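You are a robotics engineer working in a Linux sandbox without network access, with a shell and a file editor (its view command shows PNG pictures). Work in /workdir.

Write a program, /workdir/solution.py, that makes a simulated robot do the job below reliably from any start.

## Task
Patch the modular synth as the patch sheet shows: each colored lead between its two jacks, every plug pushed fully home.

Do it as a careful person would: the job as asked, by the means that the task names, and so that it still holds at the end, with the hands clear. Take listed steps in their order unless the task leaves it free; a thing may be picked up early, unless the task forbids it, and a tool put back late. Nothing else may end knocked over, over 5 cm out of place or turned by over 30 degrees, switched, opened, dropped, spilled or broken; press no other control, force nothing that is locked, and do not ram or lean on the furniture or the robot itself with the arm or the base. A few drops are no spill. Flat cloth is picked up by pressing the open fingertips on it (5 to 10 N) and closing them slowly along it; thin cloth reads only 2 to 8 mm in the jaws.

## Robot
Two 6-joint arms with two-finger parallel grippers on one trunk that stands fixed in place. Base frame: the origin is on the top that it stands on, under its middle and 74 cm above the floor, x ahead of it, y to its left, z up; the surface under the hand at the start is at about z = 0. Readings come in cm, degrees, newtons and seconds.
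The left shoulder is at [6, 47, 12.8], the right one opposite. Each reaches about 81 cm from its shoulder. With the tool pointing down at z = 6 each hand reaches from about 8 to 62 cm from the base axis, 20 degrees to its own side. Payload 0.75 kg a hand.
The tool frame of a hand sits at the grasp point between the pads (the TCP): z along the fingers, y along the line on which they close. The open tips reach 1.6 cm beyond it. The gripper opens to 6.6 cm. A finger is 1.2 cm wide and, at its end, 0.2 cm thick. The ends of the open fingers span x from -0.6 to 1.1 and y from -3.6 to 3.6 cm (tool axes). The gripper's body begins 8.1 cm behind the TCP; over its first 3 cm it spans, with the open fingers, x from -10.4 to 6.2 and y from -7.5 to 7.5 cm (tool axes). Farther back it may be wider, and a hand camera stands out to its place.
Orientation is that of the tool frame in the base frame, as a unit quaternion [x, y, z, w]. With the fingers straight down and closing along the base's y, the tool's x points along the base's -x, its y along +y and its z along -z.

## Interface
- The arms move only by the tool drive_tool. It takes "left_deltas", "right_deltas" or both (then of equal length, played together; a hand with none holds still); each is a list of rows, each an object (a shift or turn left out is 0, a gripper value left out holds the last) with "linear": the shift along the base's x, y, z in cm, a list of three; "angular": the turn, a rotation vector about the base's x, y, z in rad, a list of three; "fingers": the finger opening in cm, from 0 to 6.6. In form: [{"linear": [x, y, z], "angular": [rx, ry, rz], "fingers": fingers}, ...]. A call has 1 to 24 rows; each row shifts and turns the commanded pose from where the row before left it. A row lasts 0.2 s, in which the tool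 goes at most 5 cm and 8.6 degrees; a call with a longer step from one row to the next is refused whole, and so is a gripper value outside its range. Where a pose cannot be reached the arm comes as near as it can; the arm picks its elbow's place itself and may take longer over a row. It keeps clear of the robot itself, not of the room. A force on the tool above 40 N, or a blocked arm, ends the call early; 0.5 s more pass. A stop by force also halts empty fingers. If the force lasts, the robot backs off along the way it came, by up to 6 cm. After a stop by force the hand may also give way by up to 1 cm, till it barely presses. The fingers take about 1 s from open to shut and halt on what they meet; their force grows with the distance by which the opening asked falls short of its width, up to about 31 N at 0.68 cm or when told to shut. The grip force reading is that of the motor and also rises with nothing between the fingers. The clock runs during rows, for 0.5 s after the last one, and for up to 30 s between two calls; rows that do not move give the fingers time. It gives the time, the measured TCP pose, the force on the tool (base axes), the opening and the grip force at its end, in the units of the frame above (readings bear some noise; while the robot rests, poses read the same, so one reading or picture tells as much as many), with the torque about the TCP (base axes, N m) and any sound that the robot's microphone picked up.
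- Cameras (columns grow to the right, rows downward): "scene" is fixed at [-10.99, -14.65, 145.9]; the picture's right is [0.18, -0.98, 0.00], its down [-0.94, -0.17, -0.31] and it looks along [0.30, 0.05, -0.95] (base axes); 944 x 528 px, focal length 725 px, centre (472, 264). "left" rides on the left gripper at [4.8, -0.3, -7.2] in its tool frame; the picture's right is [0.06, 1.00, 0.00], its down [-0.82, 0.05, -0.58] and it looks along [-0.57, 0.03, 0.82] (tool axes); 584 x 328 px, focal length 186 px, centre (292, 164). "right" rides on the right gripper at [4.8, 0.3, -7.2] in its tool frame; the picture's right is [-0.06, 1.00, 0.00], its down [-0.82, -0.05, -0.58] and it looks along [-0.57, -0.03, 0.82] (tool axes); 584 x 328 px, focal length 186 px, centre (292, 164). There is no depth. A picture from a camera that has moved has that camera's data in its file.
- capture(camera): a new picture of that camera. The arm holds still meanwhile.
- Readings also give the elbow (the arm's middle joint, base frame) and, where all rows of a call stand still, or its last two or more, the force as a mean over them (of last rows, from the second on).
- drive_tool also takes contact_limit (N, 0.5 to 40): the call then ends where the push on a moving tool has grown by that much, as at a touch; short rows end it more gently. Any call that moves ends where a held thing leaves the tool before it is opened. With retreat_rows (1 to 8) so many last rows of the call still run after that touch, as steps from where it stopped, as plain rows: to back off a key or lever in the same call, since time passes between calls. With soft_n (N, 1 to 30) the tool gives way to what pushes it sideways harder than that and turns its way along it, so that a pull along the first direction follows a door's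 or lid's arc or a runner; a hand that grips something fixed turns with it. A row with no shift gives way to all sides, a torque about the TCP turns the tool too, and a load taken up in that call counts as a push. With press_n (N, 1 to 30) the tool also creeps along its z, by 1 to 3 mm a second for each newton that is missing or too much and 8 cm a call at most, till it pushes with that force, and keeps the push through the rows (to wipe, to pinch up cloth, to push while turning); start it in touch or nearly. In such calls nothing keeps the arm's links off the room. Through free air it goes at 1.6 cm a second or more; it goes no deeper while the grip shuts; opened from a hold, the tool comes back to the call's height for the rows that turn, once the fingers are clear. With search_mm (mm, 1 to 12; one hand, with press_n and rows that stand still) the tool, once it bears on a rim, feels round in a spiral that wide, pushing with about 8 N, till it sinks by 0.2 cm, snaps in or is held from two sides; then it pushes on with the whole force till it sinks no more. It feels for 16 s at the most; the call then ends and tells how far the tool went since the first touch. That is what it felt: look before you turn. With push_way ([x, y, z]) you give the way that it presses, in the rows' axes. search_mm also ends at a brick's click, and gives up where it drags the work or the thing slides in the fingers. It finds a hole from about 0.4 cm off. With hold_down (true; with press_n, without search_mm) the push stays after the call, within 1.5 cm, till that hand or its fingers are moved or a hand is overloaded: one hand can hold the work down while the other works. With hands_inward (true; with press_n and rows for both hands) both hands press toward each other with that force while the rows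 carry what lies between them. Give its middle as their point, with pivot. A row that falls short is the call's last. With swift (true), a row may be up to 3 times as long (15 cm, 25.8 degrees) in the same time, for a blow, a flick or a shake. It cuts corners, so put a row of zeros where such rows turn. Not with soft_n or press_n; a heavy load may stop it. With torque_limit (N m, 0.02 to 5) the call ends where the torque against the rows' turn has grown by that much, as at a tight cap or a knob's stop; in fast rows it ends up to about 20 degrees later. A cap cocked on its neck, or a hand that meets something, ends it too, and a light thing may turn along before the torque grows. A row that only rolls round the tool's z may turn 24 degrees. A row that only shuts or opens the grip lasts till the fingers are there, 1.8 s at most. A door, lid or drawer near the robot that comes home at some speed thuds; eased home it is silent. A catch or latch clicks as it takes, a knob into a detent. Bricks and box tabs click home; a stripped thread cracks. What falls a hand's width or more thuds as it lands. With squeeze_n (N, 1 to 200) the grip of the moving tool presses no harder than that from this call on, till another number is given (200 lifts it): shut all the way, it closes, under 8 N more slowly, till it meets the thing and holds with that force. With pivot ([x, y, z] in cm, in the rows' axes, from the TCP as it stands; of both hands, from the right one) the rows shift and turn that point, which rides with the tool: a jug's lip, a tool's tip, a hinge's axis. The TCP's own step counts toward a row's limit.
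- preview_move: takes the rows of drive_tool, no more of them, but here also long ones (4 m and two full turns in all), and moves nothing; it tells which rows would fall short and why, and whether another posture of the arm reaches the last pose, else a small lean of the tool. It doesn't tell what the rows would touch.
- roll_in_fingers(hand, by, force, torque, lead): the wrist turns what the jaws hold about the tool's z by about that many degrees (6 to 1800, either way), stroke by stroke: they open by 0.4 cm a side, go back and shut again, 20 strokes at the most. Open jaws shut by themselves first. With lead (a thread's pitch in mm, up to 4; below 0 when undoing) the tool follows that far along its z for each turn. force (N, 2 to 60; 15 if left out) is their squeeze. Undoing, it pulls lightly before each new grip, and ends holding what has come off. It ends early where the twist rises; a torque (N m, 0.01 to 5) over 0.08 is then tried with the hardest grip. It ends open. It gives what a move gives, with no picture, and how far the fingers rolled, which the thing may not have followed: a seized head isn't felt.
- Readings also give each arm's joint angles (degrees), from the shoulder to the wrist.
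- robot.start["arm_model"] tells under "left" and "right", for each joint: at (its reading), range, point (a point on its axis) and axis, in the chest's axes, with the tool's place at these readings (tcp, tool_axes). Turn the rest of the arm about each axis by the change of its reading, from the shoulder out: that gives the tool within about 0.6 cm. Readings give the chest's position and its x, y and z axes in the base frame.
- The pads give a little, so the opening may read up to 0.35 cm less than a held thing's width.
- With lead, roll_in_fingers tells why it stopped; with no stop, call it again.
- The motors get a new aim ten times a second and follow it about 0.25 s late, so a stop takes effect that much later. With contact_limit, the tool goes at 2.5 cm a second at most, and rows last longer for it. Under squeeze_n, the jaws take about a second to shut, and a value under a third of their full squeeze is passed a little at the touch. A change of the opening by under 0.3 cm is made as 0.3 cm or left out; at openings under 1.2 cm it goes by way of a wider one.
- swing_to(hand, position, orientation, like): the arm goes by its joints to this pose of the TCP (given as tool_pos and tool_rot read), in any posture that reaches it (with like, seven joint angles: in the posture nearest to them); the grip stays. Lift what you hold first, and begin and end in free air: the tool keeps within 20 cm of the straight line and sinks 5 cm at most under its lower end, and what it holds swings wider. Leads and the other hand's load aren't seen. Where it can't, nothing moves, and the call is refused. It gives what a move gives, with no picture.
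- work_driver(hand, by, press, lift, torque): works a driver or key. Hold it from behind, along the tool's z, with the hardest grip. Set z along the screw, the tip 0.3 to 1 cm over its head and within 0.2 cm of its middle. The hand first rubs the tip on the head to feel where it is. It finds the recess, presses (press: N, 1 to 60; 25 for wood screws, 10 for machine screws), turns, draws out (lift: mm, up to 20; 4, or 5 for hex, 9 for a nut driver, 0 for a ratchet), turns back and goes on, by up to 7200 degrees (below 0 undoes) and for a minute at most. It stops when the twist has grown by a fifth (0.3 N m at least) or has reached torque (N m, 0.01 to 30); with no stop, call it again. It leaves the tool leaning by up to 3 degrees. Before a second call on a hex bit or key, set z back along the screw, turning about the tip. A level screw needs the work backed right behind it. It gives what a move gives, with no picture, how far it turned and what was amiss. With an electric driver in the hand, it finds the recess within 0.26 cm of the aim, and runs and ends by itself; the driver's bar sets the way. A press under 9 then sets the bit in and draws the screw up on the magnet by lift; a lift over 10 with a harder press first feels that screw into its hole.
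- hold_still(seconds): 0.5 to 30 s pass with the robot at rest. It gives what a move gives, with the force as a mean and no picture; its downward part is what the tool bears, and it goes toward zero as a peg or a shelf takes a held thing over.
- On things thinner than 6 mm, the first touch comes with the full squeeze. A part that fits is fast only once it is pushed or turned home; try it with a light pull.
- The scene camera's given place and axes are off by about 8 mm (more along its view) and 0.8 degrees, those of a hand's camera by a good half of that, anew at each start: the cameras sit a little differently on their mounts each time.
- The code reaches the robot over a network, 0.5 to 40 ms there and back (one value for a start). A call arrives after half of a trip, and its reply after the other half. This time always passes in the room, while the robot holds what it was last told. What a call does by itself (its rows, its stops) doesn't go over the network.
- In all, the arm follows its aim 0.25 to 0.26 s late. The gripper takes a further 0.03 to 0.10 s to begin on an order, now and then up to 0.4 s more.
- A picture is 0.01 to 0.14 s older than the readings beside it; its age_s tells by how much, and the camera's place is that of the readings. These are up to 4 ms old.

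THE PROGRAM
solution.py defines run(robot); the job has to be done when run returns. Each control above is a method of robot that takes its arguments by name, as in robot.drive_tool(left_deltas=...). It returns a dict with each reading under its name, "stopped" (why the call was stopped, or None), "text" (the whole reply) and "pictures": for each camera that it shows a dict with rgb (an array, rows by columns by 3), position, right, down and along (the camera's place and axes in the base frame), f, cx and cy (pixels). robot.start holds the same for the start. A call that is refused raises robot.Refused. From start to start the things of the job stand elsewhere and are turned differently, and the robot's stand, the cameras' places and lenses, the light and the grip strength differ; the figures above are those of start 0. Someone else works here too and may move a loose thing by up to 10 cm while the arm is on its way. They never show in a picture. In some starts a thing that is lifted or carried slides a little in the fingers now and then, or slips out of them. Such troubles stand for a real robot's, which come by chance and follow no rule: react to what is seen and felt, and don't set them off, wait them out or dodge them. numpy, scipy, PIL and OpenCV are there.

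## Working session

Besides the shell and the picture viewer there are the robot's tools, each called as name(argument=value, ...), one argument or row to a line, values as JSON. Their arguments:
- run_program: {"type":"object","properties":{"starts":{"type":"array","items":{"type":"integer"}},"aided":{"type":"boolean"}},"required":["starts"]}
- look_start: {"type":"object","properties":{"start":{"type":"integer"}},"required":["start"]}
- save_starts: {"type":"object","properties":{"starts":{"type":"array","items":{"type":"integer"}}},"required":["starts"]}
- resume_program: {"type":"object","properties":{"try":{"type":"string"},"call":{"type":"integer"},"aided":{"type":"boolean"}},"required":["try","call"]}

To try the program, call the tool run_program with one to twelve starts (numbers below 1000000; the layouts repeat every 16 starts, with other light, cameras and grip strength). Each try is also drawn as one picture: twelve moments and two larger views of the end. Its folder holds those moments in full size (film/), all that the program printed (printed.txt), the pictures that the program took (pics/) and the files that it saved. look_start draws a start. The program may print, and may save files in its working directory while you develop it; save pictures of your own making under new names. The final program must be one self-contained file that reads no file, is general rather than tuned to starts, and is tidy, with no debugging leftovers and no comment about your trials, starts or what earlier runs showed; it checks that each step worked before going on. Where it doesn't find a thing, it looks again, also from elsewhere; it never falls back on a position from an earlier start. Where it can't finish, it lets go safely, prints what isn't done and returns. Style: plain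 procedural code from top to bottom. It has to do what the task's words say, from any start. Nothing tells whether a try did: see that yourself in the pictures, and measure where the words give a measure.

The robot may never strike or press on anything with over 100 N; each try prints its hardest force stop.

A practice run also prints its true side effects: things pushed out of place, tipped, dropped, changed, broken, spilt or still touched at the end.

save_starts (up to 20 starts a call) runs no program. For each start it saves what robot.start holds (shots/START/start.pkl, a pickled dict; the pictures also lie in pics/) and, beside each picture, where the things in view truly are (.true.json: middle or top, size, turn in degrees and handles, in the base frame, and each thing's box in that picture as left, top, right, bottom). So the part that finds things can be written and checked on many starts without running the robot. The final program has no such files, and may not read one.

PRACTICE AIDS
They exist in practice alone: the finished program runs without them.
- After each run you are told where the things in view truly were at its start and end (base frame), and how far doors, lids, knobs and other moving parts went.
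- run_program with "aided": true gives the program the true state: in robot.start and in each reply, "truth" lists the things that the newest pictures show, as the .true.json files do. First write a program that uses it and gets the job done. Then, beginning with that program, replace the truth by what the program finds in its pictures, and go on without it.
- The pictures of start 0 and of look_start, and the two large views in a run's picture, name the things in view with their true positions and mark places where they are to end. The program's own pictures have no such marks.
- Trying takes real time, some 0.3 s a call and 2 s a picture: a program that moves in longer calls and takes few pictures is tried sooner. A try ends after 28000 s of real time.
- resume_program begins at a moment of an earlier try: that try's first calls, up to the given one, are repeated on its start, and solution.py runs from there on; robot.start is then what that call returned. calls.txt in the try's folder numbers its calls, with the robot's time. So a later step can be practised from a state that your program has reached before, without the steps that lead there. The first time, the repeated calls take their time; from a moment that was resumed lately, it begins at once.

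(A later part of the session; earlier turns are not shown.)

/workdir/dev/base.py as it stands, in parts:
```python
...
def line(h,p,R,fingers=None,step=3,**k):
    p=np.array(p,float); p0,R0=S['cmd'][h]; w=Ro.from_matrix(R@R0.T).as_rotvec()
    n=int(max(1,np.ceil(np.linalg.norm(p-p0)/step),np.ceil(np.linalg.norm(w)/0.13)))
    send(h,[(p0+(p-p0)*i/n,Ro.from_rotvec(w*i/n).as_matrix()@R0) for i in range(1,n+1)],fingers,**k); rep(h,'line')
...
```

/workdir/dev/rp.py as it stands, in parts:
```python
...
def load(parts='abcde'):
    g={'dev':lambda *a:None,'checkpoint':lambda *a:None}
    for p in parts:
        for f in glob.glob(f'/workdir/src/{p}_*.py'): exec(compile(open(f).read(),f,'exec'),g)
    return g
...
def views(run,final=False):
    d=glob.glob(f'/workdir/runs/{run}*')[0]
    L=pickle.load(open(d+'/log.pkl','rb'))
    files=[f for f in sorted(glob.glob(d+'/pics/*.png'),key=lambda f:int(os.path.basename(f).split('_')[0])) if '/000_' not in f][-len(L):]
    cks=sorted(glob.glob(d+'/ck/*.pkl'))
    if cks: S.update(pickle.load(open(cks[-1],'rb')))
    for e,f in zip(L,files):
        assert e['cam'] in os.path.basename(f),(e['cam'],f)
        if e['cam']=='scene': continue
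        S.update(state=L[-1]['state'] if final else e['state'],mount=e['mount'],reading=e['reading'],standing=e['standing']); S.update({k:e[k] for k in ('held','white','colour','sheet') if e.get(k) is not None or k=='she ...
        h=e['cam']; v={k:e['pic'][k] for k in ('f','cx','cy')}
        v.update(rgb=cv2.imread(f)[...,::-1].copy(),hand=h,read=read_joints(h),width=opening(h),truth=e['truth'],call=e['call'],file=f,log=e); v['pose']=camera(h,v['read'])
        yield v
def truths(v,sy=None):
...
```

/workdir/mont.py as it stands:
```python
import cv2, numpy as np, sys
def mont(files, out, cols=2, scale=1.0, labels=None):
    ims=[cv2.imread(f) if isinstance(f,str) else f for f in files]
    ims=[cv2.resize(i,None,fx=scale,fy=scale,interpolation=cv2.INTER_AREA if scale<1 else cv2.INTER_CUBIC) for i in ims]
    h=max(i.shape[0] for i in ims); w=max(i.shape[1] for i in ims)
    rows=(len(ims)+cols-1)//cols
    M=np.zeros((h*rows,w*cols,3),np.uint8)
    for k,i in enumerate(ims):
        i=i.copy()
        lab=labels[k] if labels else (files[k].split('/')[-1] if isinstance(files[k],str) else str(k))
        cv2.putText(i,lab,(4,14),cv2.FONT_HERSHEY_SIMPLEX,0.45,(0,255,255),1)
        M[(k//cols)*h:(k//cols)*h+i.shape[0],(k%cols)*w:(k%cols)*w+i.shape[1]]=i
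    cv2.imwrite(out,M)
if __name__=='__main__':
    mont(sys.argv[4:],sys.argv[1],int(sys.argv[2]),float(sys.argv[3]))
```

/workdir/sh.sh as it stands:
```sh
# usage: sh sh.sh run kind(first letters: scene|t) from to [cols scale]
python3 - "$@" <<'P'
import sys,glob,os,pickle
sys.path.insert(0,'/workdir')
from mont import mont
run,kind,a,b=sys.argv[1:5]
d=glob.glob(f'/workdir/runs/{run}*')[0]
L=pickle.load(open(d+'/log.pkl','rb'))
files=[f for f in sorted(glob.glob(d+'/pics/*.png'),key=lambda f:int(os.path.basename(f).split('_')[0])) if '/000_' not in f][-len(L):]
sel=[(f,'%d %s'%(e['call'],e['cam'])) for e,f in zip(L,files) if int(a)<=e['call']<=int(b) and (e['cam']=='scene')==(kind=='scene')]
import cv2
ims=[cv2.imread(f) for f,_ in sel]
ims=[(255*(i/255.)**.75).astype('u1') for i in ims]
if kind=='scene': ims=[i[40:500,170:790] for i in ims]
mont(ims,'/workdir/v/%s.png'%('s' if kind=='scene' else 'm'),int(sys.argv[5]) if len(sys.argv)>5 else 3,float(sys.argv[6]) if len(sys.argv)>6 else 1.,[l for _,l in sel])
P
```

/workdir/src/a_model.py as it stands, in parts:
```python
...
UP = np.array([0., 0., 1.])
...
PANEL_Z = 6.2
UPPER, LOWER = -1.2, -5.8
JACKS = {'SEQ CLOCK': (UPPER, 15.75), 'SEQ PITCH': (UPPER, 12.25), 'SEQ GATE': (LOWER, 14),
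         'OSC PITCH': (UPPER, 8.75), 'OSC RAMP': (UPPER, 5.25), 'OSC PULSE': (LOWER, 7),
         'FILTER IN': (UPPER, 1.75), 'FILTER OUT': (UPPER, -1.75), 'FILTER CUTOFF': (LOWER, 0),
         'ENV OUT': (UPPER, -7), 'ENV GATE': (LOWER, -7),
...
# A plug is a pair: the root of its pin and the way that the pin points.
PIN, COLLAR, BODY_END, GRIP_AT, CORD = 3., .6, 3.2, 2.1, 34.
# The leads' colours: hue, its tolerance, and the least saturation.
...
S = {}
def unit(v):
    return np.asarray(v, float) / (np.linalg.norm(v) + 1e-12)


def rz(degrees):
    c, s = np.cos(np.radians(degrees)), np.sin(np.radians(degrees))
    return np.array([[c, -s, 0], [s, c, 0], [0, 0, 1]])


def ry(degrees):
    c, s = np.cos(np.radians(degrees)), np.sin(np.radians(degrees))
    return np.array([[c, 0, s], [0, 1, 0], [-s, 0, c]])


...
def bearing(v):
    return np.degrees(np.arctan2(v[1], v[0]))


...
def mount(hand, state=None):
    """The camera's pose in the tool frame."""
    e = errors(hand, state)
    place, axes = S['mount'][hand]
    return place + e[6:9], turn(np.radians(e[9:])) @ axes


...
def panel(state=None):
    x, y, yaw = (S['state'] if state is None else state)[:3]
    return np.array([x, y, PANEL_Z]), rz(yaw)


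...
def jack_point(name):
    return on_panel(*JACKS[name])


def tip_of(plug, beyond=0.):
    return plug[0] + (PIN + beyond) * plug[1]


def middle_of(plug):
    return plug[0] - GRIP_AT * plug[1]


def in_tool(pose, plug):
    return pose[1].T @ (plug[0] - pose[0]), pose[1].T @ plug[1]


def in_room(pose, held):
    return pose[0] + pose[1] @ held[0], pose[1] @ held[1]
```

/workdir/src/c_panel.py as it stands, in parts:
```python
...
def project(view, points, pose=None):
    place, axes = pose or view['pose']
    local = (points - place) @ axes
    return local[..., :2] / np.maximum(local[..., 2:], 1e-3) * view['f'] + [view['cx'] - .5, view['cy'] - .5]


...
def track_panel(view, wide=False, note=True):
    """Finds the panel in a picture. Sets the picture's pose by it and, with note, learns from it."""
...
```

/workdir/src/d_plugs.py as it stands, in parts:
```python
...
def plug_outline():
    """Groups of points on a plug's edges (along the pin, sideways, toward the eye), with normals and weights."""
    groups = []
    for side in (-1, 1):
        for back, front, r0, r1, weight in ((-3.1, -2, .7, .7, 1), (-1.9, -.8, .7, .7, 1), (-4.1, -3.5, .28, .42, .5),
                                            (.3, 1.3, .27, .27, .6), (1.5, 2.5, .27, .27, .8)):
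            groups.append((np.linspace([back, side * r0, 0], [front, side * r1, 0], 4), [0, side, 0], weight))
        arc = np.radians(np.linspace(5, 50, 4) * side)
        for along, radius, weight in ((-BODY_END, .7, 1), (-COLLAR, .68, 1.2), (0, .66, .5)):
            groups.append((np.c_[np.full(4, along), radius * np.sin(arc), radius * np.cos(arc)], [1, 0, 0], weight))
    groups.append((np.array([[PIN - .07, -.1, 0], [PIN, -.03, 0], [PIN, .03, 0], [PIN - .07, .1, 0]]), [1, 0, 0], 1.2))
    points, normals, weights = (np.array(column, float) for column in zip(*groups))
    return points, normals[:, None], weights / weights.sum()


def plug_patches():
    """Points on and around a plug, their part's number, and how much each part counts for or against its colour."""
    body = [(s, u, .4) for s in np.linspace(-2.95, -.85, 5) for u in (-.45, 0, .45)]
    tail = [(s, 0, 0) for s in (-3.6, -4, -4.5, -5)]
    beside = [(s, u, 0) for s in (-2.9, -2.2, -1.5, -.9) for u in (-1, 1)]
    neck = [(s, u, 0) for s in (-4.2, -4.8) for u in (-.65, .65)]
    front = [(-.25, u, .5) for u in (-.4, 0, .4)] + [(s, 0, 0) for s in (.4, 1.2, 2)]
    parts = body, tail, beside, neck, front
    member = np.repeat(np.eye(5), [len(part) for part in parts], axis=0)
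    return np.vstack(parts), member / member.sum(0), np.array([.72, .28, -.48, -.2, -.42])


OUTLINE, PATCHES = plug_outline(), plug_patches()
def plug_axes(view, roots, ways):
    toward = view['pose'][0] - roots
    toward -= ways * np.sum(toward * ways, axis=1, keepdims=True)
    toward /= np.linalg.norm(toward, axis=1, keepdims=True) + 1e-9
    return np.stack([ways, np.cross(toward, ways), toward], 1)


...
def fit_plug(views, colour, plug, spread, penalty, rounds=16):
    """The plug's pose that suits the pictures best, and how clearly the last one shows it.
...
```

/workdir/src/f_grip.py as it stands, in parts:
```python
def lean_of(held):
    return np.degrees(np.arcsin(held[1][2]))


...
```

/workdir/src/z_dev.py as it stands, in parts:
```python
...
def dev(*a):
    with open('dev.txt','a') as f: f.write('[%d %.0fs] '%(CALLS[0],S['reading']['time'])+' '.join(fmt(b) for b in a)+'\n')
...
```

View /workdir/v/m.png

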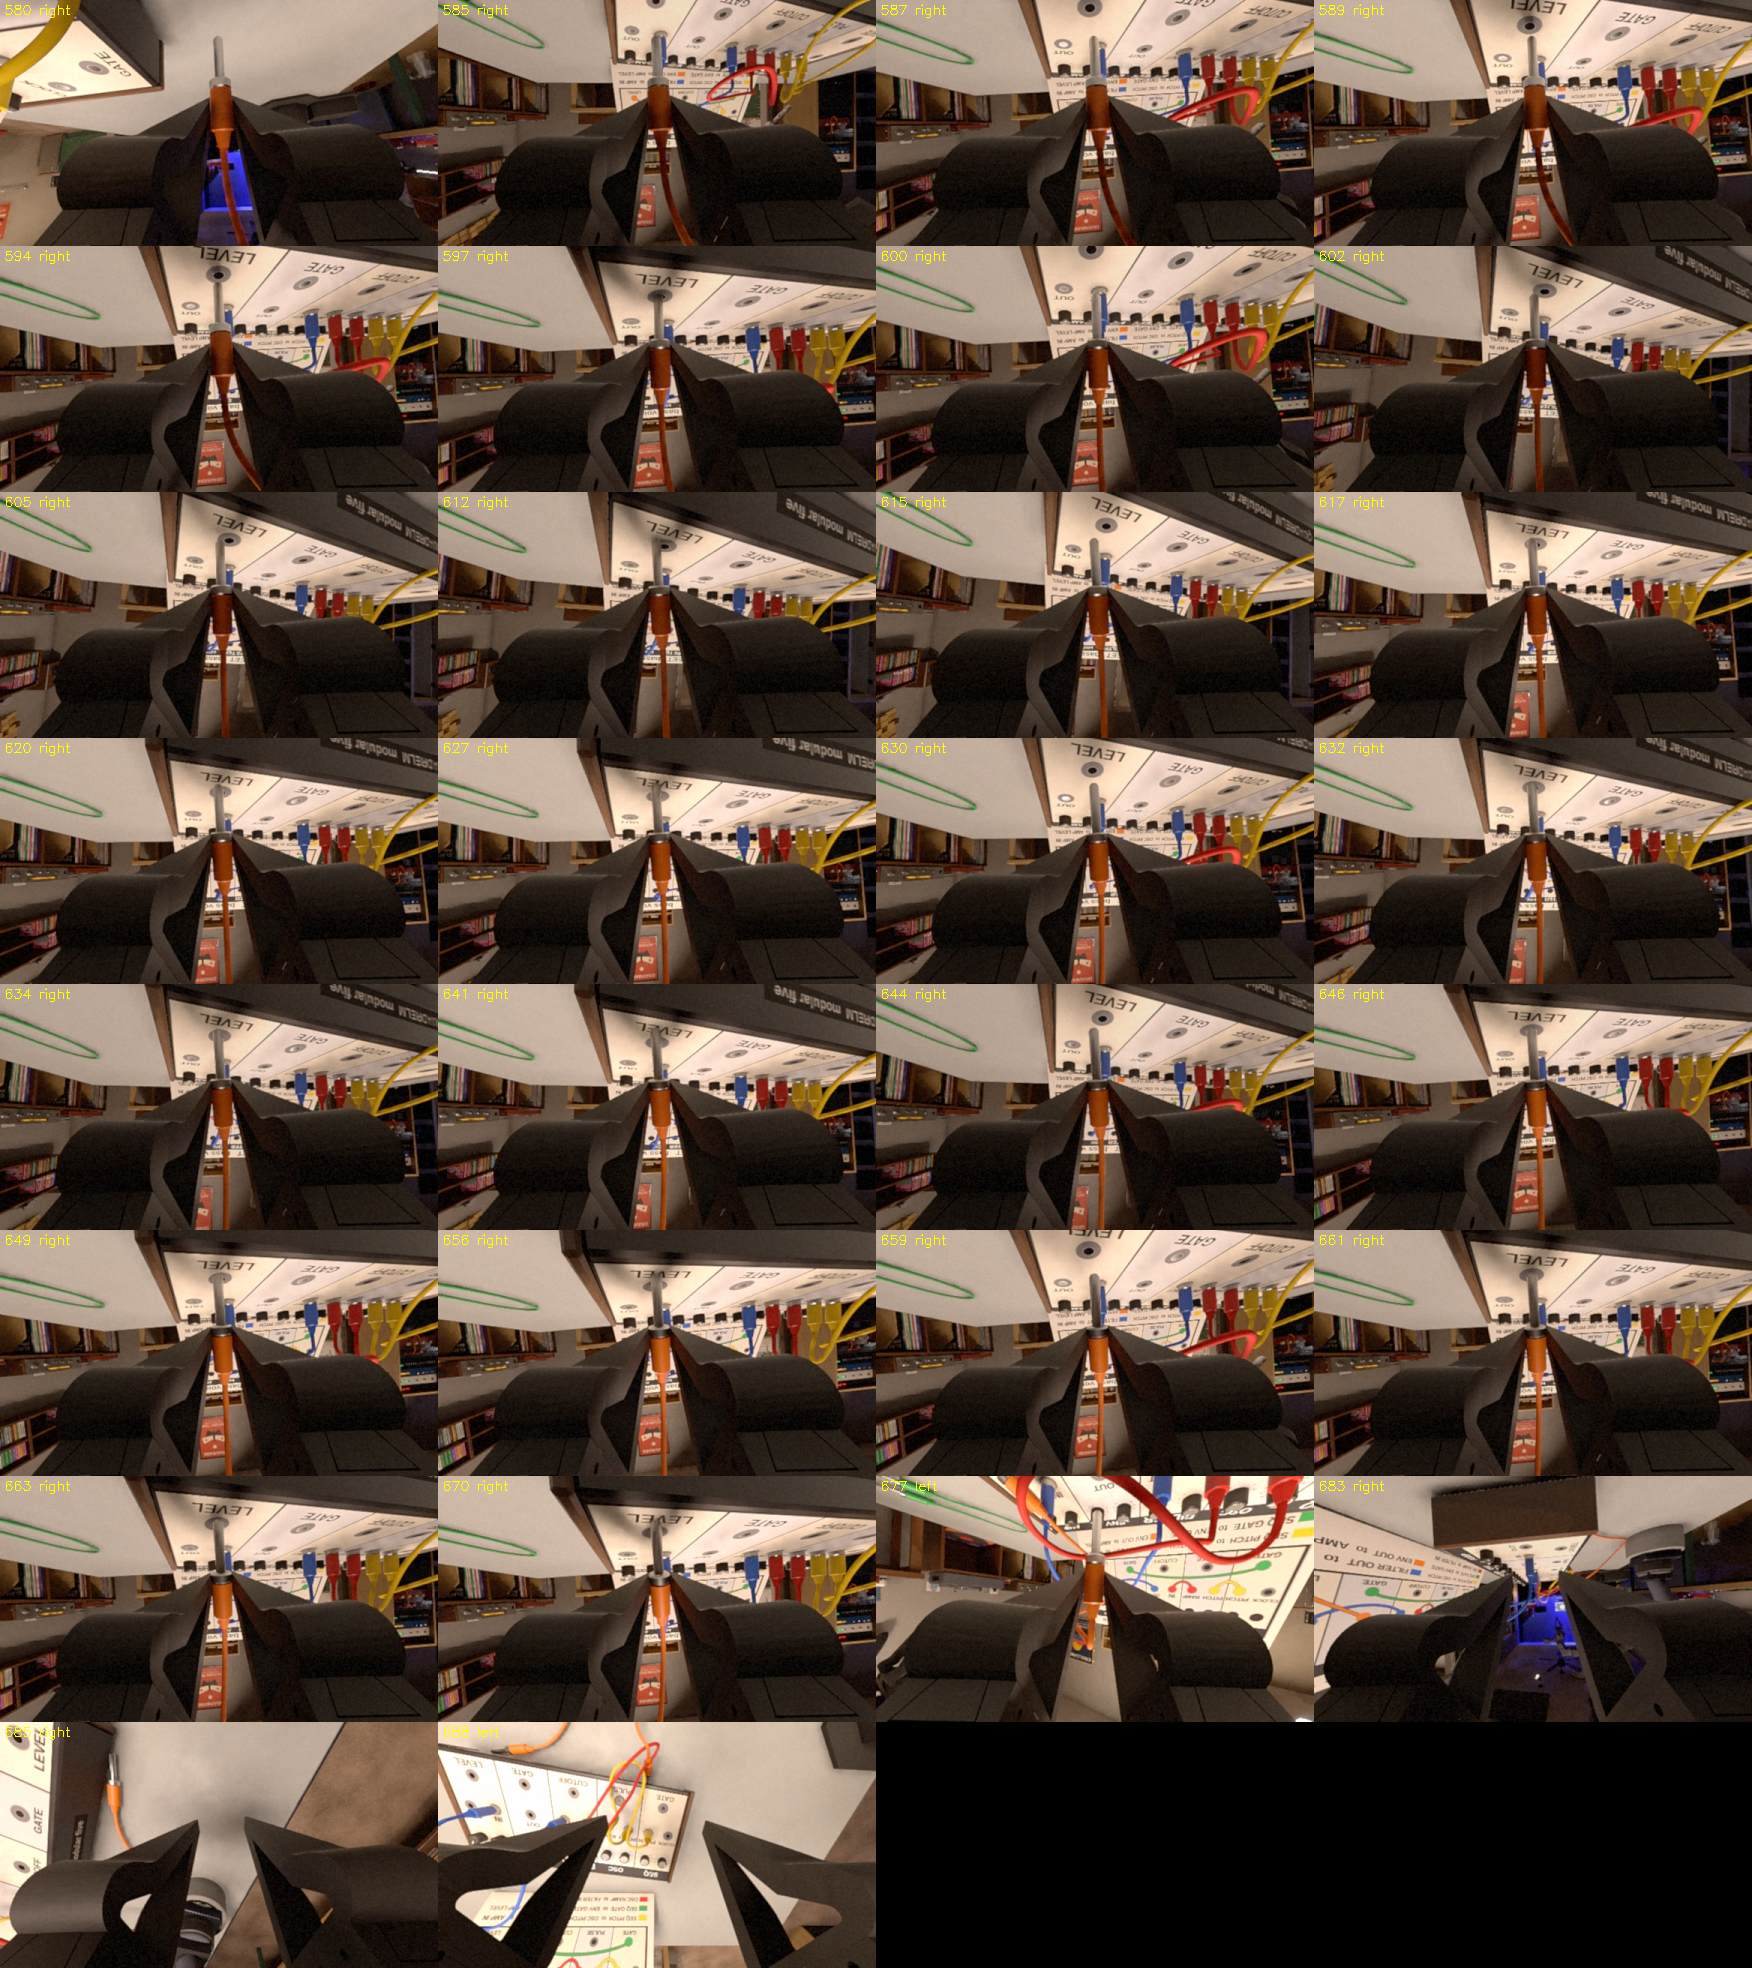

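```bash
cd /workdir && cat > t20.py <<'E'
from dev.rp import *
import pickle
run=sys.argv[1]; lo,hi=int(sys.argv[2]),int(sys.argv[3])
V=views(run); rows=[]; prev=None; out=[]
L=pickle.load(open(glob.glob(f'runs/{run}*')[0]+'/log.pkl','rb'))
nxt={e['call']:L[min(i+1,len(L)-1)] for i,e in enumerate(L)}
for v in V:
    T=truths(v) if v['truth'] else []
    h=v['hand']
    if not(lo<=v['call']<=hi) or h not in v['log']['held'] or not 1<v['width']<1.4: continue
    held=nxt[v['call']]['held'].get(h,v['log']['held'][h])
    ok=track_panel(v,note=False)
    if not ok: continue
    place,ax=v['pose']; mp,ma=mount(h); R=ax@ma.T; tp=place-R@mp
    root,way=in_room((tp,R),held)
    t=min([x for x in T if x[0]==S['colour']],key=lambda x:np.linalg.norm(x[1]-root))
    sy=S['tsy']; o,A=panel()
    loc=rz(-(sy['yaw']+90))@(t[1]-[*S['state'][:2],0]); est=A.T@(root-o)+[0,0,PANEL_Z]
    hd=rz(-(bearing(R[:,2])-S['state'][2]))
    print(v['call'],h,S['colour'],'mid',middle_of(held),'lean %.1f'%lean_of(held),'root true-est',hd@(loc-est),'est tilt %.1f true %d'%(np.degrees(np.arccos(-way[2])),t[3]),'z %.1f'%(est[2]-PANEL_Z))
E
python3 t20.py 020 0 680
```

```text
Traceback (most recent call last):
  File "/workdir/t20.py", line 8, in <module>
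    T=truths(v) if v['truth'] else []
      ~~~~~~^^^
  File "/workdir/dev/rp.py", line 28, in truths
    sy=S['tsy']; out=[]
       ~^^^^^^^
KeyError: 'tsy'
```

```bash
cd /workdir && python3 - <<'E'
s=open('dev/rp.py').read()
s=s.replace("    cks=sorted(glob.glob(d+'/ck/*.pkl'))\n","    cks=sorted(glob.glob(d+'/ck/*.pkl'))\n    sy=[t for e in L for t in e['truth'] or [] if t['name']=='modular synth']\n")
s=s.replace("    for e,f in zip(L,files):\n","    if sy: S['tsy']=sy[0]\n    for e,f in zip(L,files):\n")
open('dev/rp.py','w').write(s)
E
python3 t20.py 020 0 680
```

```text
79 right blue mid [0.2  0.01 1.04] lean 33.1 root true-est [-0.58  0.04  0.42] est tilt 7.9 true 1 z 2.3
84 right blue mid [ 0.2  -0.01  0.93] lean 33.3 root true-est [-0.53 -0.05  0.3 ] est tilt 0.6 true 7 z 8.1
86 right blue mid [ 0.22 -0.02  0.93] lean 33.6 root true-est [-0.54 -0.02  0.28] est tilt 0.6 true 7 z 5.1
88 right blue mid [ 0.22 -0.02  0.93] lean 33.6 root true-est [-0.55 -0.01  0.32] est tilt 0.1 true 7 z 3.6
94 right blue mid [ 0.22 -0.02  0.93] lean 33.6 root true-est [-0.5  -0.03  0.31] est tilt 0.4 true 6 z 3.6
101 right blue mid [ 0.22 -0.02  0.93] lean 33.6 root true-est [-0.54 -0.02  0.34] est tilt 1.2 true 7 z 2.1
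108 left blue mid [-0.36  0.01  1.55] lean 26.0 root true-est [-0.36  0.01  0.2 ] est tilt 7.8 true 2 z 7.7
110 left blue mid [-0.36  0.01  1.56] lean 26.2 root true-est [-0.38 -0.03  0.17] est tilt 0.7 true 6 z 5.1
112 left blue mid [-0.36  0.01  1.56] lean 26.2 root true-est [-0.41  0.02  0.14] est tilt 0.2 true 6 z 3.6
114 left blue mid [-0.36  0.01  1.56] lean 26.2 root true-est [-0.38 -0.07  0.18] est tilt 0.2 true 6 z 3.5
121 left blue mid [-0.36  0.01  1.56] lean 26.2 root true-est [-0.36 -0.03  0.19] est tilt 0.7 true 8 z 2.2
200 right yellow mid [ 0.03 -0.04  0.91] lean 34.6 root true-est [-0.54  0.01  0.39] est tilt 13.8 true 6 z 2.0
205 right yellow mid [ 0.05 -0.07  0.91] lean 34.1 root true-est [-0.55  0.01  0.31] est tilt 0.7 true 8 z 8.1
207 right yellow mid [ 0.21 -0.04  0.66] lean 38.1 root true-est [-0.44  0.05  0.31] est tilt 4.2 true 8 z 5.4
209 right yellow mid [ 0.21 -0.04  0.66] lean 38.1 root true-est [-0.37 -0.    0.37] est tilt 0.0 true 4 z 3.5
213 right yellow mid [ 0.21 -0.04  0.66] lean 38.1 root true-est [-0.4  -0.    0.28] est tilt 0.1 true 4 z 3.5
220 right yellow mid [ 0.21 -0.04  0.66] lean 38.1 root true-est [-0.37  0.06  0.32] est tilt 0.9 true 4 z 1.8
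227 left yellow mid [-0.17 -0.01  1.18] lean 31.2 root true-est [-0.04  0.    0.1 ] est tilt 2.4 true 1 z 7.9
229 left yellow mid [-0.21 -0.03  1.44] lean 30.6 root true-est [-0.29 -0.04  0.16] est tilt 1.3 true 3 z 4.8
231 left yellow mid [-0.21 -0.03  1.44] lean 30.6 root true-est [-0.22 -0.03  0.18] est tilt 0.2 true 4 z 3.6
235 left yellow mid [-0.21 -0.03  1.44] lean 30.6 root true-est [-0.25  0.07  0.16] est tilt 0.2 true 4 z 3.5
241 left yellow mid [-0.21 -0.03  1.44] lean 30.6 root true-est [-0.23  0.    0.27] est tilt 0.5 true 3 z 1.5
440 left red mid [0.02 0.06 1.1 ] lean 38.8 root true-est [-0.3  -0.05  0.32] est tilt 3.8 true 1 z 2.4
445 left red mid [-0.03  0.01  1.12] lean 38.7 root true-est [-0.39 -0.05  0.21] est tilt 1.5 true 4 z 8.1
447 left red mid [0.01 0.03 1.12] lean 39.5 root true-est [-0.38  0.02  0.3 ] est tilt 1.7 true 5 z 5.3
449 left red mid [0.01 0.03 1.12] lean 39.5 root true-est [-0.37 -0.02  0.31] est tilt 0.2 true 4 z 3.6
454 left red mid [0.01 0.03 1.12] lean 39.5 root true-est [-0.34  0.02  0.35] est tilt 0.0 true 3 z 3.6
461 left red mid [0.01 0.03 1.12] lean 39.5 root true-est [-0.31 -0.05  0.3 ] est tilt 0.7 true 4 z 1.8
468 right red mid [0.12 0.03 1.21] lean 32.0 root true-est [-0.06 -0.03  0.19] est tilt 3.3 true 2 z 7.7
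472 right red mid [-0.15 -0.01  1.64] lean 28.5 root true-est [-0.43 -0.01  0.18] est tilt 0.5 true 6 z 3.7
474 right red mid [-0.15 -0.01  1.64] lean 28.5 root true-est [-0.4   0.02  0.19] est tilt 0.4 true 7 z 3.5
481 right red mid [-0.15 -0.01  1.64] lean 28.5 root true-est [-0.42  0.    0.25] est tilt 0.5 true 7 z 2.1
580 right orange mid [-0.01 -0.12  1.01] lean 34.1 root true-est [-0.5   0.09  0.48] est tilt 14.6 true 7 z 2.3
585 right orange mid [ 0.03 -0.02  0.92] lean 35.2 root true-est [-0.6  -0.02  0.25] est tilt 2.7 true 8 z 7.9
587 right orange mid [0.12 0.08 0.88] lean 36.3 root true-est [-0.55 -0.04  0.31] est tilt 1.6 true 7 z 4.9
589 right orange mid [0.12 0.08 0.88] lean 36.3 root true-est [-0.48 -0.1   0.36] est tilt 0.1 true 6 z 3.6
594 right orange mid [0.12 0.08 0.88] lean 36.3 root true-est [-0.55 -0.04  0.38] est tilt 0.3 true 6 z 3.4
597 right orange mid [0.12 0.08 0.88] lean 36.3 root true-est [ 0.01 -0.04  1.09] est tilt 0.2 true 4 z 1.9
600 right orange mid [-1.15  0.1   0.9 ] lean 37.6 root true-est [-0.93 -0.35  0.06] est tilt 8.0 true 4 z 6.0
602 right orange mid [-1.15  0.1   0.9 ] lean 37.6 root true-est [-0.79 -0.36  0.19] est tilt 0.0 true 8 z 3.6
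605 right orange mid [-1.15  0.1   0.9 ] lean 37.6 root true-est [-0.84 -0.4   0.21] est tilt 0.2 true 7 z 3.5
612 right orange mid [-1.15  0.1   0.9 ] lean 37.6 root true-est [-0.88 -0.4   0.13] est tilt 1.0 true 12 z 2.9
615 right orange mid [-1.21  0.04  0.9 ] lean 38.0 root true-est [-1.01 -0.16  0.22] est tilt 5.6 true 13 z 5.0
617 right orange mid [-1.21  0.04  0.9 ] lean 38.0 root true-est [-0.98 -0.13  0.16] est tilt 0.9 true 10 z 3.5
620 right orange mid [-1.21  0.04  0.9 ] lean 38.0 root true-est [-0.94 -0.16  0.18] est tilt 0.3 true 10 z 3.4
627 right orange mid [-1.21  0.04  0.9 ] lean 38.0 root true-est [-1.06 -0.12  0.12] est tilt 1.0 true 13 z 2.9
630 right orange mid [-1.29  0.09  0.96] lean 38.8 root true-est [-1.11 -0.22  0.14] est tilt 2.2 true 14 z 5.1
632 right orange mid [-1.29  0.09  0.96] lean 38.8 root true-est [-1.08 -0.27  0.14] est tilt 0.3 true 15 z 3.7
634 right orange mid [-1.29  0.09  0.96] lean 38.8 root true-est [-1.12 -0.24  0.15] est tilt 0.2 true 15 z 3.5
641 right orange mid [-1.29  0.09  0.96] lean 38.8 root true-est [-1.19 -0.2   0.12] est tilt 1.1 true 19 z 2.8
644 right orange mid [-1.24  0.    1.02] lean 33.0 root true-est [-0.96  0.05  0.26] est tilt 7.7 true 21 z 4.9
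646 right orange mid [-1.24  0.    1.02] lean 33.0 root true-est [-0.99  0.04  0.13] est tilt 0.4 true 15 z 3.6
649 right orange mid [-1.24  0.    1.02] lean 33.0 root true-est [-1.    0.05  0.15] est tilt 0.1 true 15 z 3.4
656 right orange mid [-1.24  0.    1.02] lean 33.0 root true-est [-1.09  0.12  0.16] est tilt 1.3 true 20 z 2.7
659 right orange mid [-1.39 -0.01  0.98] lean 34.2 root true-est [-1.18  0.03  0.11] est tilt 1.5 true 21 z 5.2
661 right orange mid [-1.39 -0.01  0.98] lean 34.2 root true-est [-1.11  0.04  0.1 ] est tilt 0.4 true 22 z 3.6
663 right orange mid [-1.39 -0.01  0.98] lean 34.2 root true-est [-1.1   0.09  0.06] est tilt 0.2 true 22 z 3.4
670 right orange mid [-1.39 -0.01  0.98] lean 34.2 root true-est [-1.2   0.08  0.19] est tilt 1.1 true 28 z 2.6
```

```bash
cd /workdir && cat > t21.py <<'E'
from dev.rp import *
ims=[]
def rect(v,root,way,lab):
    ax=plug_axes(v,root[None],way[None])[0]
    s,u=np.meshgrid(np.arange(-5,3.8,.01),np.arange(-1.2,1.2,.01),indexing='ij')
    P=root+s[...,None]*ax[0]+u[...,None]*ax[1]
    px=project(v,P).astype('f4')
    im=cv2.remap(v['rgb'][...,::-1],px,None,cv2.INTER_CUBIC); im=(255*(im/255.)**.7).astype('u1').copy()
    for p in project(v,root+OUTLINE[0].reshape(-1,3)@ax):
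        d=np.linalg.norm(px-p,axis=2); y,x=np.unravel_index(d.argmin(),d.shape); cv2.circle(im,(int(x),int(y)),2,(0,255,0),-1)
    cv2.putText(im,lab,(2,40),0,.5,(255,255,0),1)
    return im
J={142:'FILTER OUT',162:'AMP IN',258:'SEQ PITCH',280:'OSC PITCH'}
for v in views('020'):
    if v['call'] in J:
        track_panel(v,note=False); ims.append(rect(v,jack_point(J[v['call']])+.1*UP,-UP,'home'))
    if v['call'] in (84,108,227,445):
        h=v['hand']; track_panel(v,note=False)
        T=[x for x in truths(v) if x[0]==S['colour']]; t=min(T,key=lambda x:np.linalg.norm(x[1]-v['pose'][0]))
        sy=S['tsy']; o,A=panel(); root=o-PANEL_Z*UP+A@rz(-(sy['yaw']+90))@(t[1]-[*S['state'][:2],0])
        hd=bearing(v['pose'][1][:,2]); way=rz(hd)@ry(-t[3])@-UP
        ims.append(rect(v,root,way,'tilt %d'%t[3]))
mont(ims,'v/m.png',8,1,['']*8)
E
python3 t21.py
```

```text
(no output)
```

View /workdir/v/m.png

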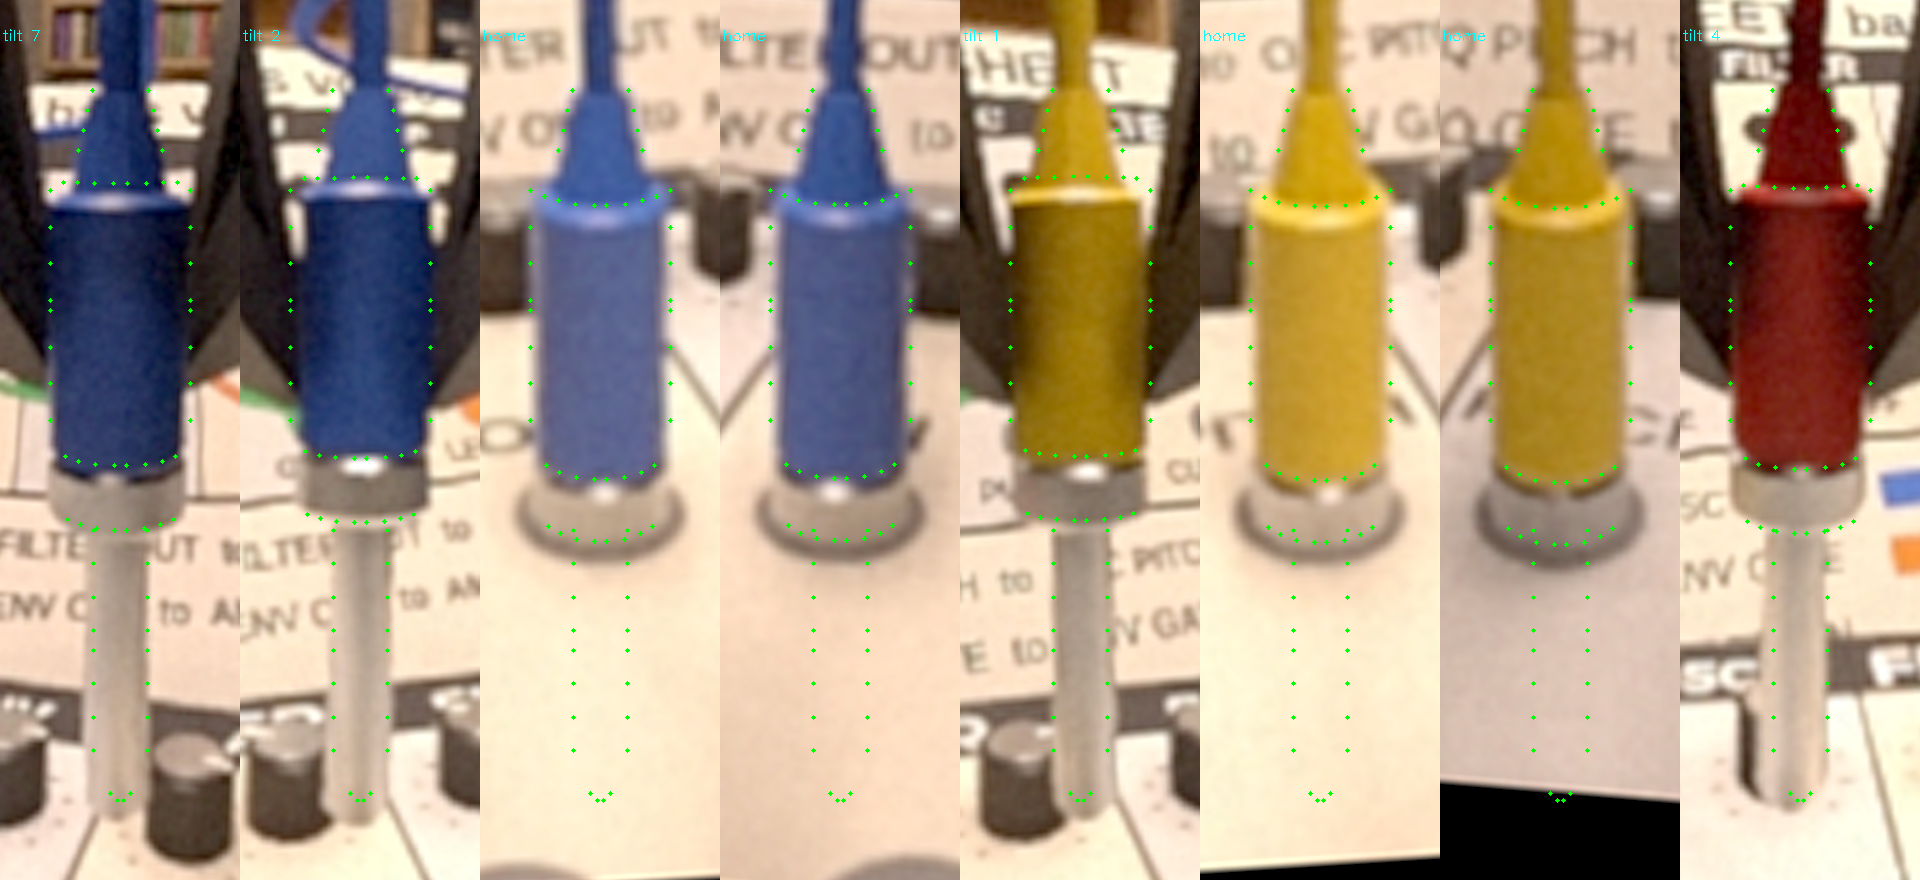

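```bash
cd /workdir && cat > t22.py <<'E'
# collect in-hand views with true plug pose (tool frame)
from dev.rp import *
import pickle
D=[]
for run,lo,hi in [a.split(':') for a in sys.argv[2:]]:
  L=pickle.load(open(glob.glob(f'runs/{run}*')[0]+'/log.pkl','rb'))
  for v in views(run):
    h=v['hand']
    if not(int(lo)<=v['call']<=int(hi)) or h not in v['log']['held'] or not 1<v['width']<1.4 or not v['truth']: continue
    held=v['log']['held'][h]
    if not track_panel(v,note=False): continue
    place,ax=v['pose']; mp,ma=mount(h); R=ax@ma.T; tp=place-R@mp
    root,way=in_room((tp,R),held)
    T=[x for x in truths(v) if x[0]==S['colour']]
    t=min(T,key=lambda x:np.linalg.norm(x[1]-root))
    if root[2]<PANEL_Z+3.2: continue
    sy=S['tsy']; o,A=panel(); troot=o-PANEL_Z*UP+A@rz(-(sy['yaw']+90))@(t[1]-[*S['state'][:2],0])
    hd=bearing(R[:,2])
    ways=[unit(w-R[:,1]*(w@R[:,1])) for w in (rz(hd)@ry(s*t[3])@-UP for s in (-1,1))]
    tip=root+3*way
    w=min(ways,key=lambda w:abs((troot+4*w-root-4*way)@rz(hd)[:,0]+.1))
    tr=in_tool((tp,R),(troot,w))
    D.append(dict(view={k:v[k] for k in ('rgb','f','cx','cy','hand','width')}|{'pose':(mp,ma)},true=tr,held=held,colour=S['colour'],white=S['white'],call=v['call'],run=run,z=root[2]-PANEL_Z))
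    print(run,v['call'],h,S['colour'],middle_of(tr),'%.1f'%lean_of(tr),t[3])
pickle.dump(D,open(sys.argv[1],'wb'))
E
python3 t22.py dev/inhand.pkl 020:0:596
cat > t23.py <<'E'
from dev.rp import *
import pickle
D=pickle.load(open('dev/inhand.pkl','rb'))
ims={}
for d in D:
    v=d['view']; root,way=d['true']; ax=plug_axes(v,root[None],way[None])[0]
    s,u=np.meshgrid(np.arange(-5,3.8,.01),np.arange(-1,1,.01),indexing='ij')
    r=np.where((s<0)&(s>-3.1),.66,0)
    P=root+s[...,None]*ax[0]+u[...,None]*ax[1]+np.sqrt(np.clip(r**2-u**2,0,9))[...,None]*ax[2]
    ims.setdefault(d['colour']+v['hand'][0],[]).append(cv2.remap(v['rgb'][...,::-1],project(v,P).astype('f4'),None,cv2.INTER_CUBIC))
out=[]
for k,l in ims.items():
    im=(255*(np.mean(l,0)/255.)**.7).astype('u1')
    for y in range(0,880,10): cv2.line(im,(0,y),(18 if y%100==0 else 10 if y%50==0 else 5,y),(0,255,0),1)
    out.append(im)
mont(out,'v/m.png',8,1.2,list(ims))
E
python3 t23.py
```

```text
020 84 right blue [ 0.39 -0.03  0.12] 40.2 7
020 86 right blue [ 0.43 -0.01  0.12] 40.5 7
020 88 right blue [0.41 0.01 0.09] 40.5 7
020 94 right blue [ 0.38 -0.01  0.15] 40.1 6
020 108 left blue [-0.22  0.04  0.96] 31.8 2
020 110 left blue [-0.25 -0.    0.97] 31.7 6
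020 112 left blue [-0.2   0.04  0.93] 32.2 6
020 114 left blue [-0.25 -0.04  0.94] 32.3 6
020 205 right yellow [ 0.3  -0.05  0.04] 42.7 8
020 207 right yellow [ 0.29 -0.02  0.02] 41.9 8
020 209 right yellow [ 0.24 -0.07  0.04] 42.0 4
020 213 right yellow [ 0.33 -0.07  0.06] 42.1 4
020 227 left yellow [-0.21  0.    1.06] 32.4 1
020 229 left yellow [-0.23 -0.04  1.17] 28.6 3
020 231 left yellow [-0.17 -0.04  1.04] 34.5 4
020 235 left yellow [-0.14  0.07  1.01] 34.6 4
020 445 left red [ 0.15 -0.05  0.57] 43.0 4
020 447 left red [0.1  0.04 0.54] 43.2 5
020 449 left red [ 0.1  -0.01  0.53] 43.4 4
020 454 left red [0.04 0.04 0.55] 42.5 3
020 468 right red [ 0.07 -0.04  0.94] 35.9 2
020 472 right red [ 0.03 -0.04  0.98] 34.9 6
020 474 right red [-0.   -0.01  0.99] 35.1 7
020 585 right orange [ 0.32 -0.05  0.07] 42.4 8
020 587 right orange [0.3  0.02 0.09] 41.7 7
020 589 right orange [ 0.25 -0.04  0.11] 42.3 6
020 594 right orange [0.27 0.02 0.05] 42.2 6
```

View /workdir/v/m.png

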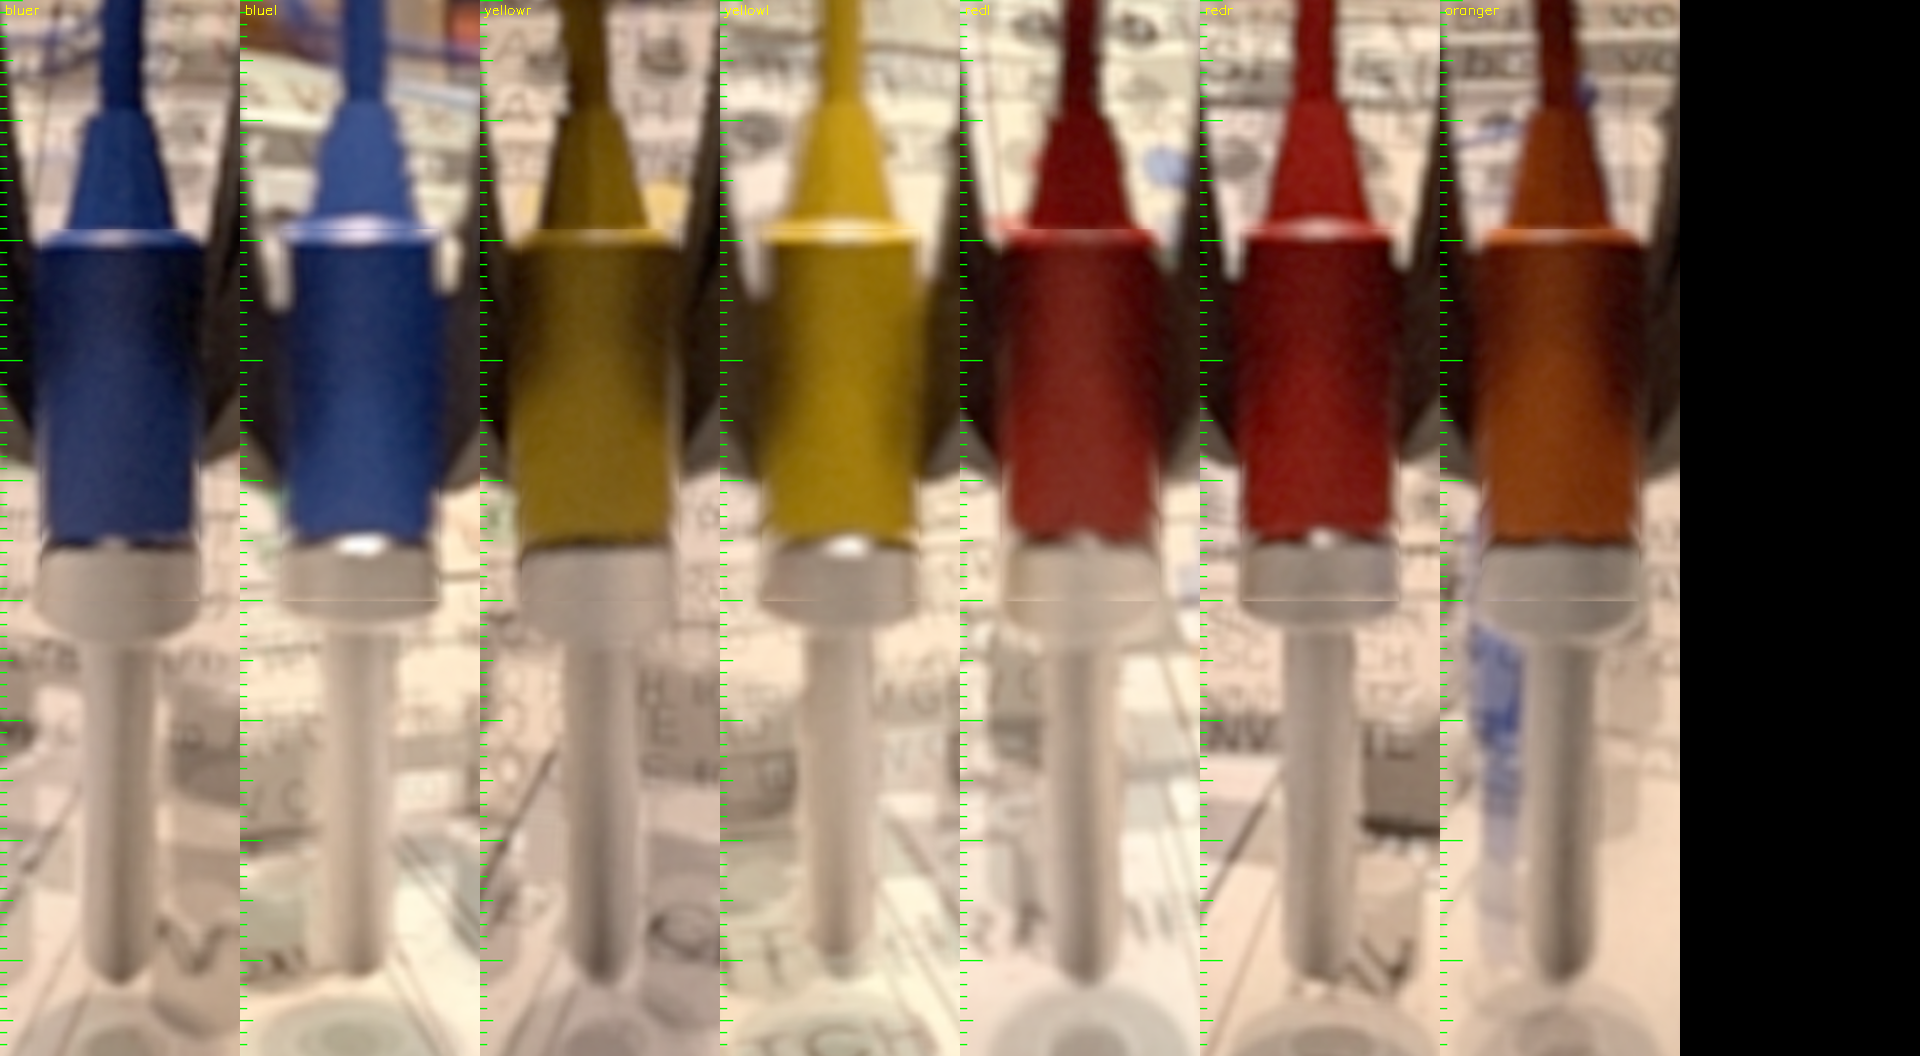

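```bash
cd /workdir && python3 - <<'E'
p='src/d_plugs.py'; s=open(p).read()
a=s.index("    groups = []\n"); b=s.index("    points, normals, weights = (np.array")
s=s[:a]+'''    groups = []
    for side in (-1, 1):
        for back, front, r0, r1, weight in ((-2.9, -1.9, .68, .68, .8), (-1.7, -.7, .68, .67, 1), (-4, -3.3, .26, .43, .5),
                                            (.5, 1.4, .31, .31, .6), (1.6, 2.5, .31, .31, .8)):
            groups.append((np.linspace([back, side * r0, 0], [front, side * r1, 0], 4), [0, side, 0], weight))
        arc = np.radians(np.linspace(10, 50, 4) * side)
        for along, radius, weight in ((-2.98, .68, 1), (-COLLAR, .66, 1.2), (0, .66, .5)):
            groups.append((np.c_[np.full(4, along), radius * np.sin(arc), radius * np.cos(arc)], [1, 0, 0], weight))
    groups.append((np.array([[PIN - .11, -.1, .15], [PIN - .05, -.03, .15], [PIN - .05, .03, .15], [PIN - .11, .1, .15]]), [1, 0, 0], 1.2))
'''+s[b:]
s=s.replace("np.linspace(-2.95, -.85, 5)","np.linspace(-2.8, -.8, 5)").replace("(-2.9, -2.2, -1.5, -.9)","(-2.8, -2.2, -1.5, -.9)").replace("(-.25, u, .5)","(-.2, u, .5)")
open(p,'w').write(s)
p='src/a_model.py'; s=open(p).read()
s=s.replace("3., .6, 3.2, 2.1, 34.","3.1, .5, 3.1, 2., 34.")
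open(p,'w').write(s)
E
cat > t24.py <<'E'
from dev.rp import *
import pickle
D=[d for f in sys.argv[1:] for d in pickle.load(open(f,'rb'))]
rng=np.random.default_rng(0); E=[]
for d in D:
    v=dict(d['view']); S['white']=d['white']; root,way=d['true']
    w=ry(rng.uniform(-8,8))@way; start=(middle_of(d['true'])+rng.normal(0,.2,3)*[1,.2,1]+GRIP_AT*w,w)
    pen=lambda r,w:.5*(r-GRIP_AT*w)[:,1]**2
    p,q=fit_plug([v],d['colour'],start,(.3,.4,.15),pen,20)
    sight=unit(tip_of(d['true'])-v['pose'][0]); e=tip_of(p)-tip_of(d['true'])
    E.append((lean_of(p)-lean_of(d['true']),e@sight,e[1],e@np.cross(sight,[0,1,0])))
    print(d['run'],d['call'],d['colour'],'z %.1f'%d['z'],np.array(E[-1]),'%.2f'%q)
print(np.mean(E,0),np.std(E,0))
E
python3 t24.py dev/inhand.pkl
```

```text
020 84 blue z 8.0 [ 1.    0.01  0.05 -0.02] 1.00
020 86 blue z 5.1 [ 0.82 -0.02  0.03  0.  ] 0.99
020 88 blue z 3.6 [ 1.48  0.03 -0.03 -0.02] 0.98
020 94 blue z 3.6 [-5.88 -0.27  0.01 -0.36] 1.00
020 108 blue z 7.8 [-3.08 -0.08  0.02 -0.05] 1.00
020 110 blue z 5.1 [-2.34 -0.02 -0.01 -0.05] 1.00
020 112 blue z 3.6 [-4.84 -0.3   0.05 -0.16] 1.00
020 114 blue z 3.5 [-1.56 -0.02  0.18 -0.05] 1.00
020 205 yellow z 8.1 [-0.28 -0.01  0.03 -0.06] 0.97
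020 207 yellow z 5.4 [-15.59  -0.88  -0.08  -0.73] 0.85
020 209 yellow z 3.5 [-12.92  -0.64  -0.04  -0.64] 0.98
020 213 yellow z 3.5 [-13.66  -0.72   0.    -0.59] 0.90
020 227 yellow z 7.9 [ 0.7   0.07 -0.    0.01] 1.00
020 229 yellow z 4.9 [5.05 0.23 0.06 0.17] 1.00
020 231 yellow z 3.6 [-5.   -0.41  0.03 -0.26] 1.00
020 235 yellow z 3.5 [-7.1  -0.55 -0.07 -0.33] 1.00
020 445 red z 8.1 [-0.17  0.06  0.02  0.05] 1.00
020 447 red z 5.3 [ 1.65 -0.11 -0.05 -0.01] 1.00
020 449 red z 3.6 [-3.14 -0.37 -0.01 -0.29] 1.00
020 454 red z 3.6 [-4.43 -0.4  -0.05 -0.34] 1.00
020 468 red z 7.8 [-2.48 -0.06  0.01 -0.01] 1.00
020 472 red z 3.7 [-12.43  -0.93  -0.02  -0.55] 1.00
020 474 red z 3.5 [-9.21 -0.57 -0.06 -0.41] 1.00
020 585 orange z 7.9 [-5.43 -0.26  0.14 -0.25] 0.61
020 587 orange z 4.9 [-24.58  -1.81  -0.09  -1.11] 0.67
020 589 orange z 3.6 [-7.48 -0.49  0.04 -0.44] 0.71
020 594 orange z 3.4 [-3.46 -0.21 -0.04 -0.26] 0.67
[-4.98 -0.32  0.   -0.25] [6.35 0.42 0.06 0.29]
```

```bash
cd /workdir && ls runs/019_start0/film | head -20; sh sh.sh 020 t 543 551 2 1.0; cp v/m.png v/m1.png; python3 - <<'E'
import glob,cv2
from mont import mont
fs=sorted(glob.glob('runs/019_start0/film/*'))
a=cv2.imread(fs[-3]); print(a.shape)
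mont([cv2.imread('v/m1.png'),a],'v/m.png',1,1,['',''])
E
```

```text
00_48s.png
01_53s.png
02_65s.png
03_74s.png
04_79s.png
05_94s.png
06_103s.png
07_115s.png
08_122s.png
09_129s.png
10_145s.png
11_149s.png
(400, 640, 3)
```

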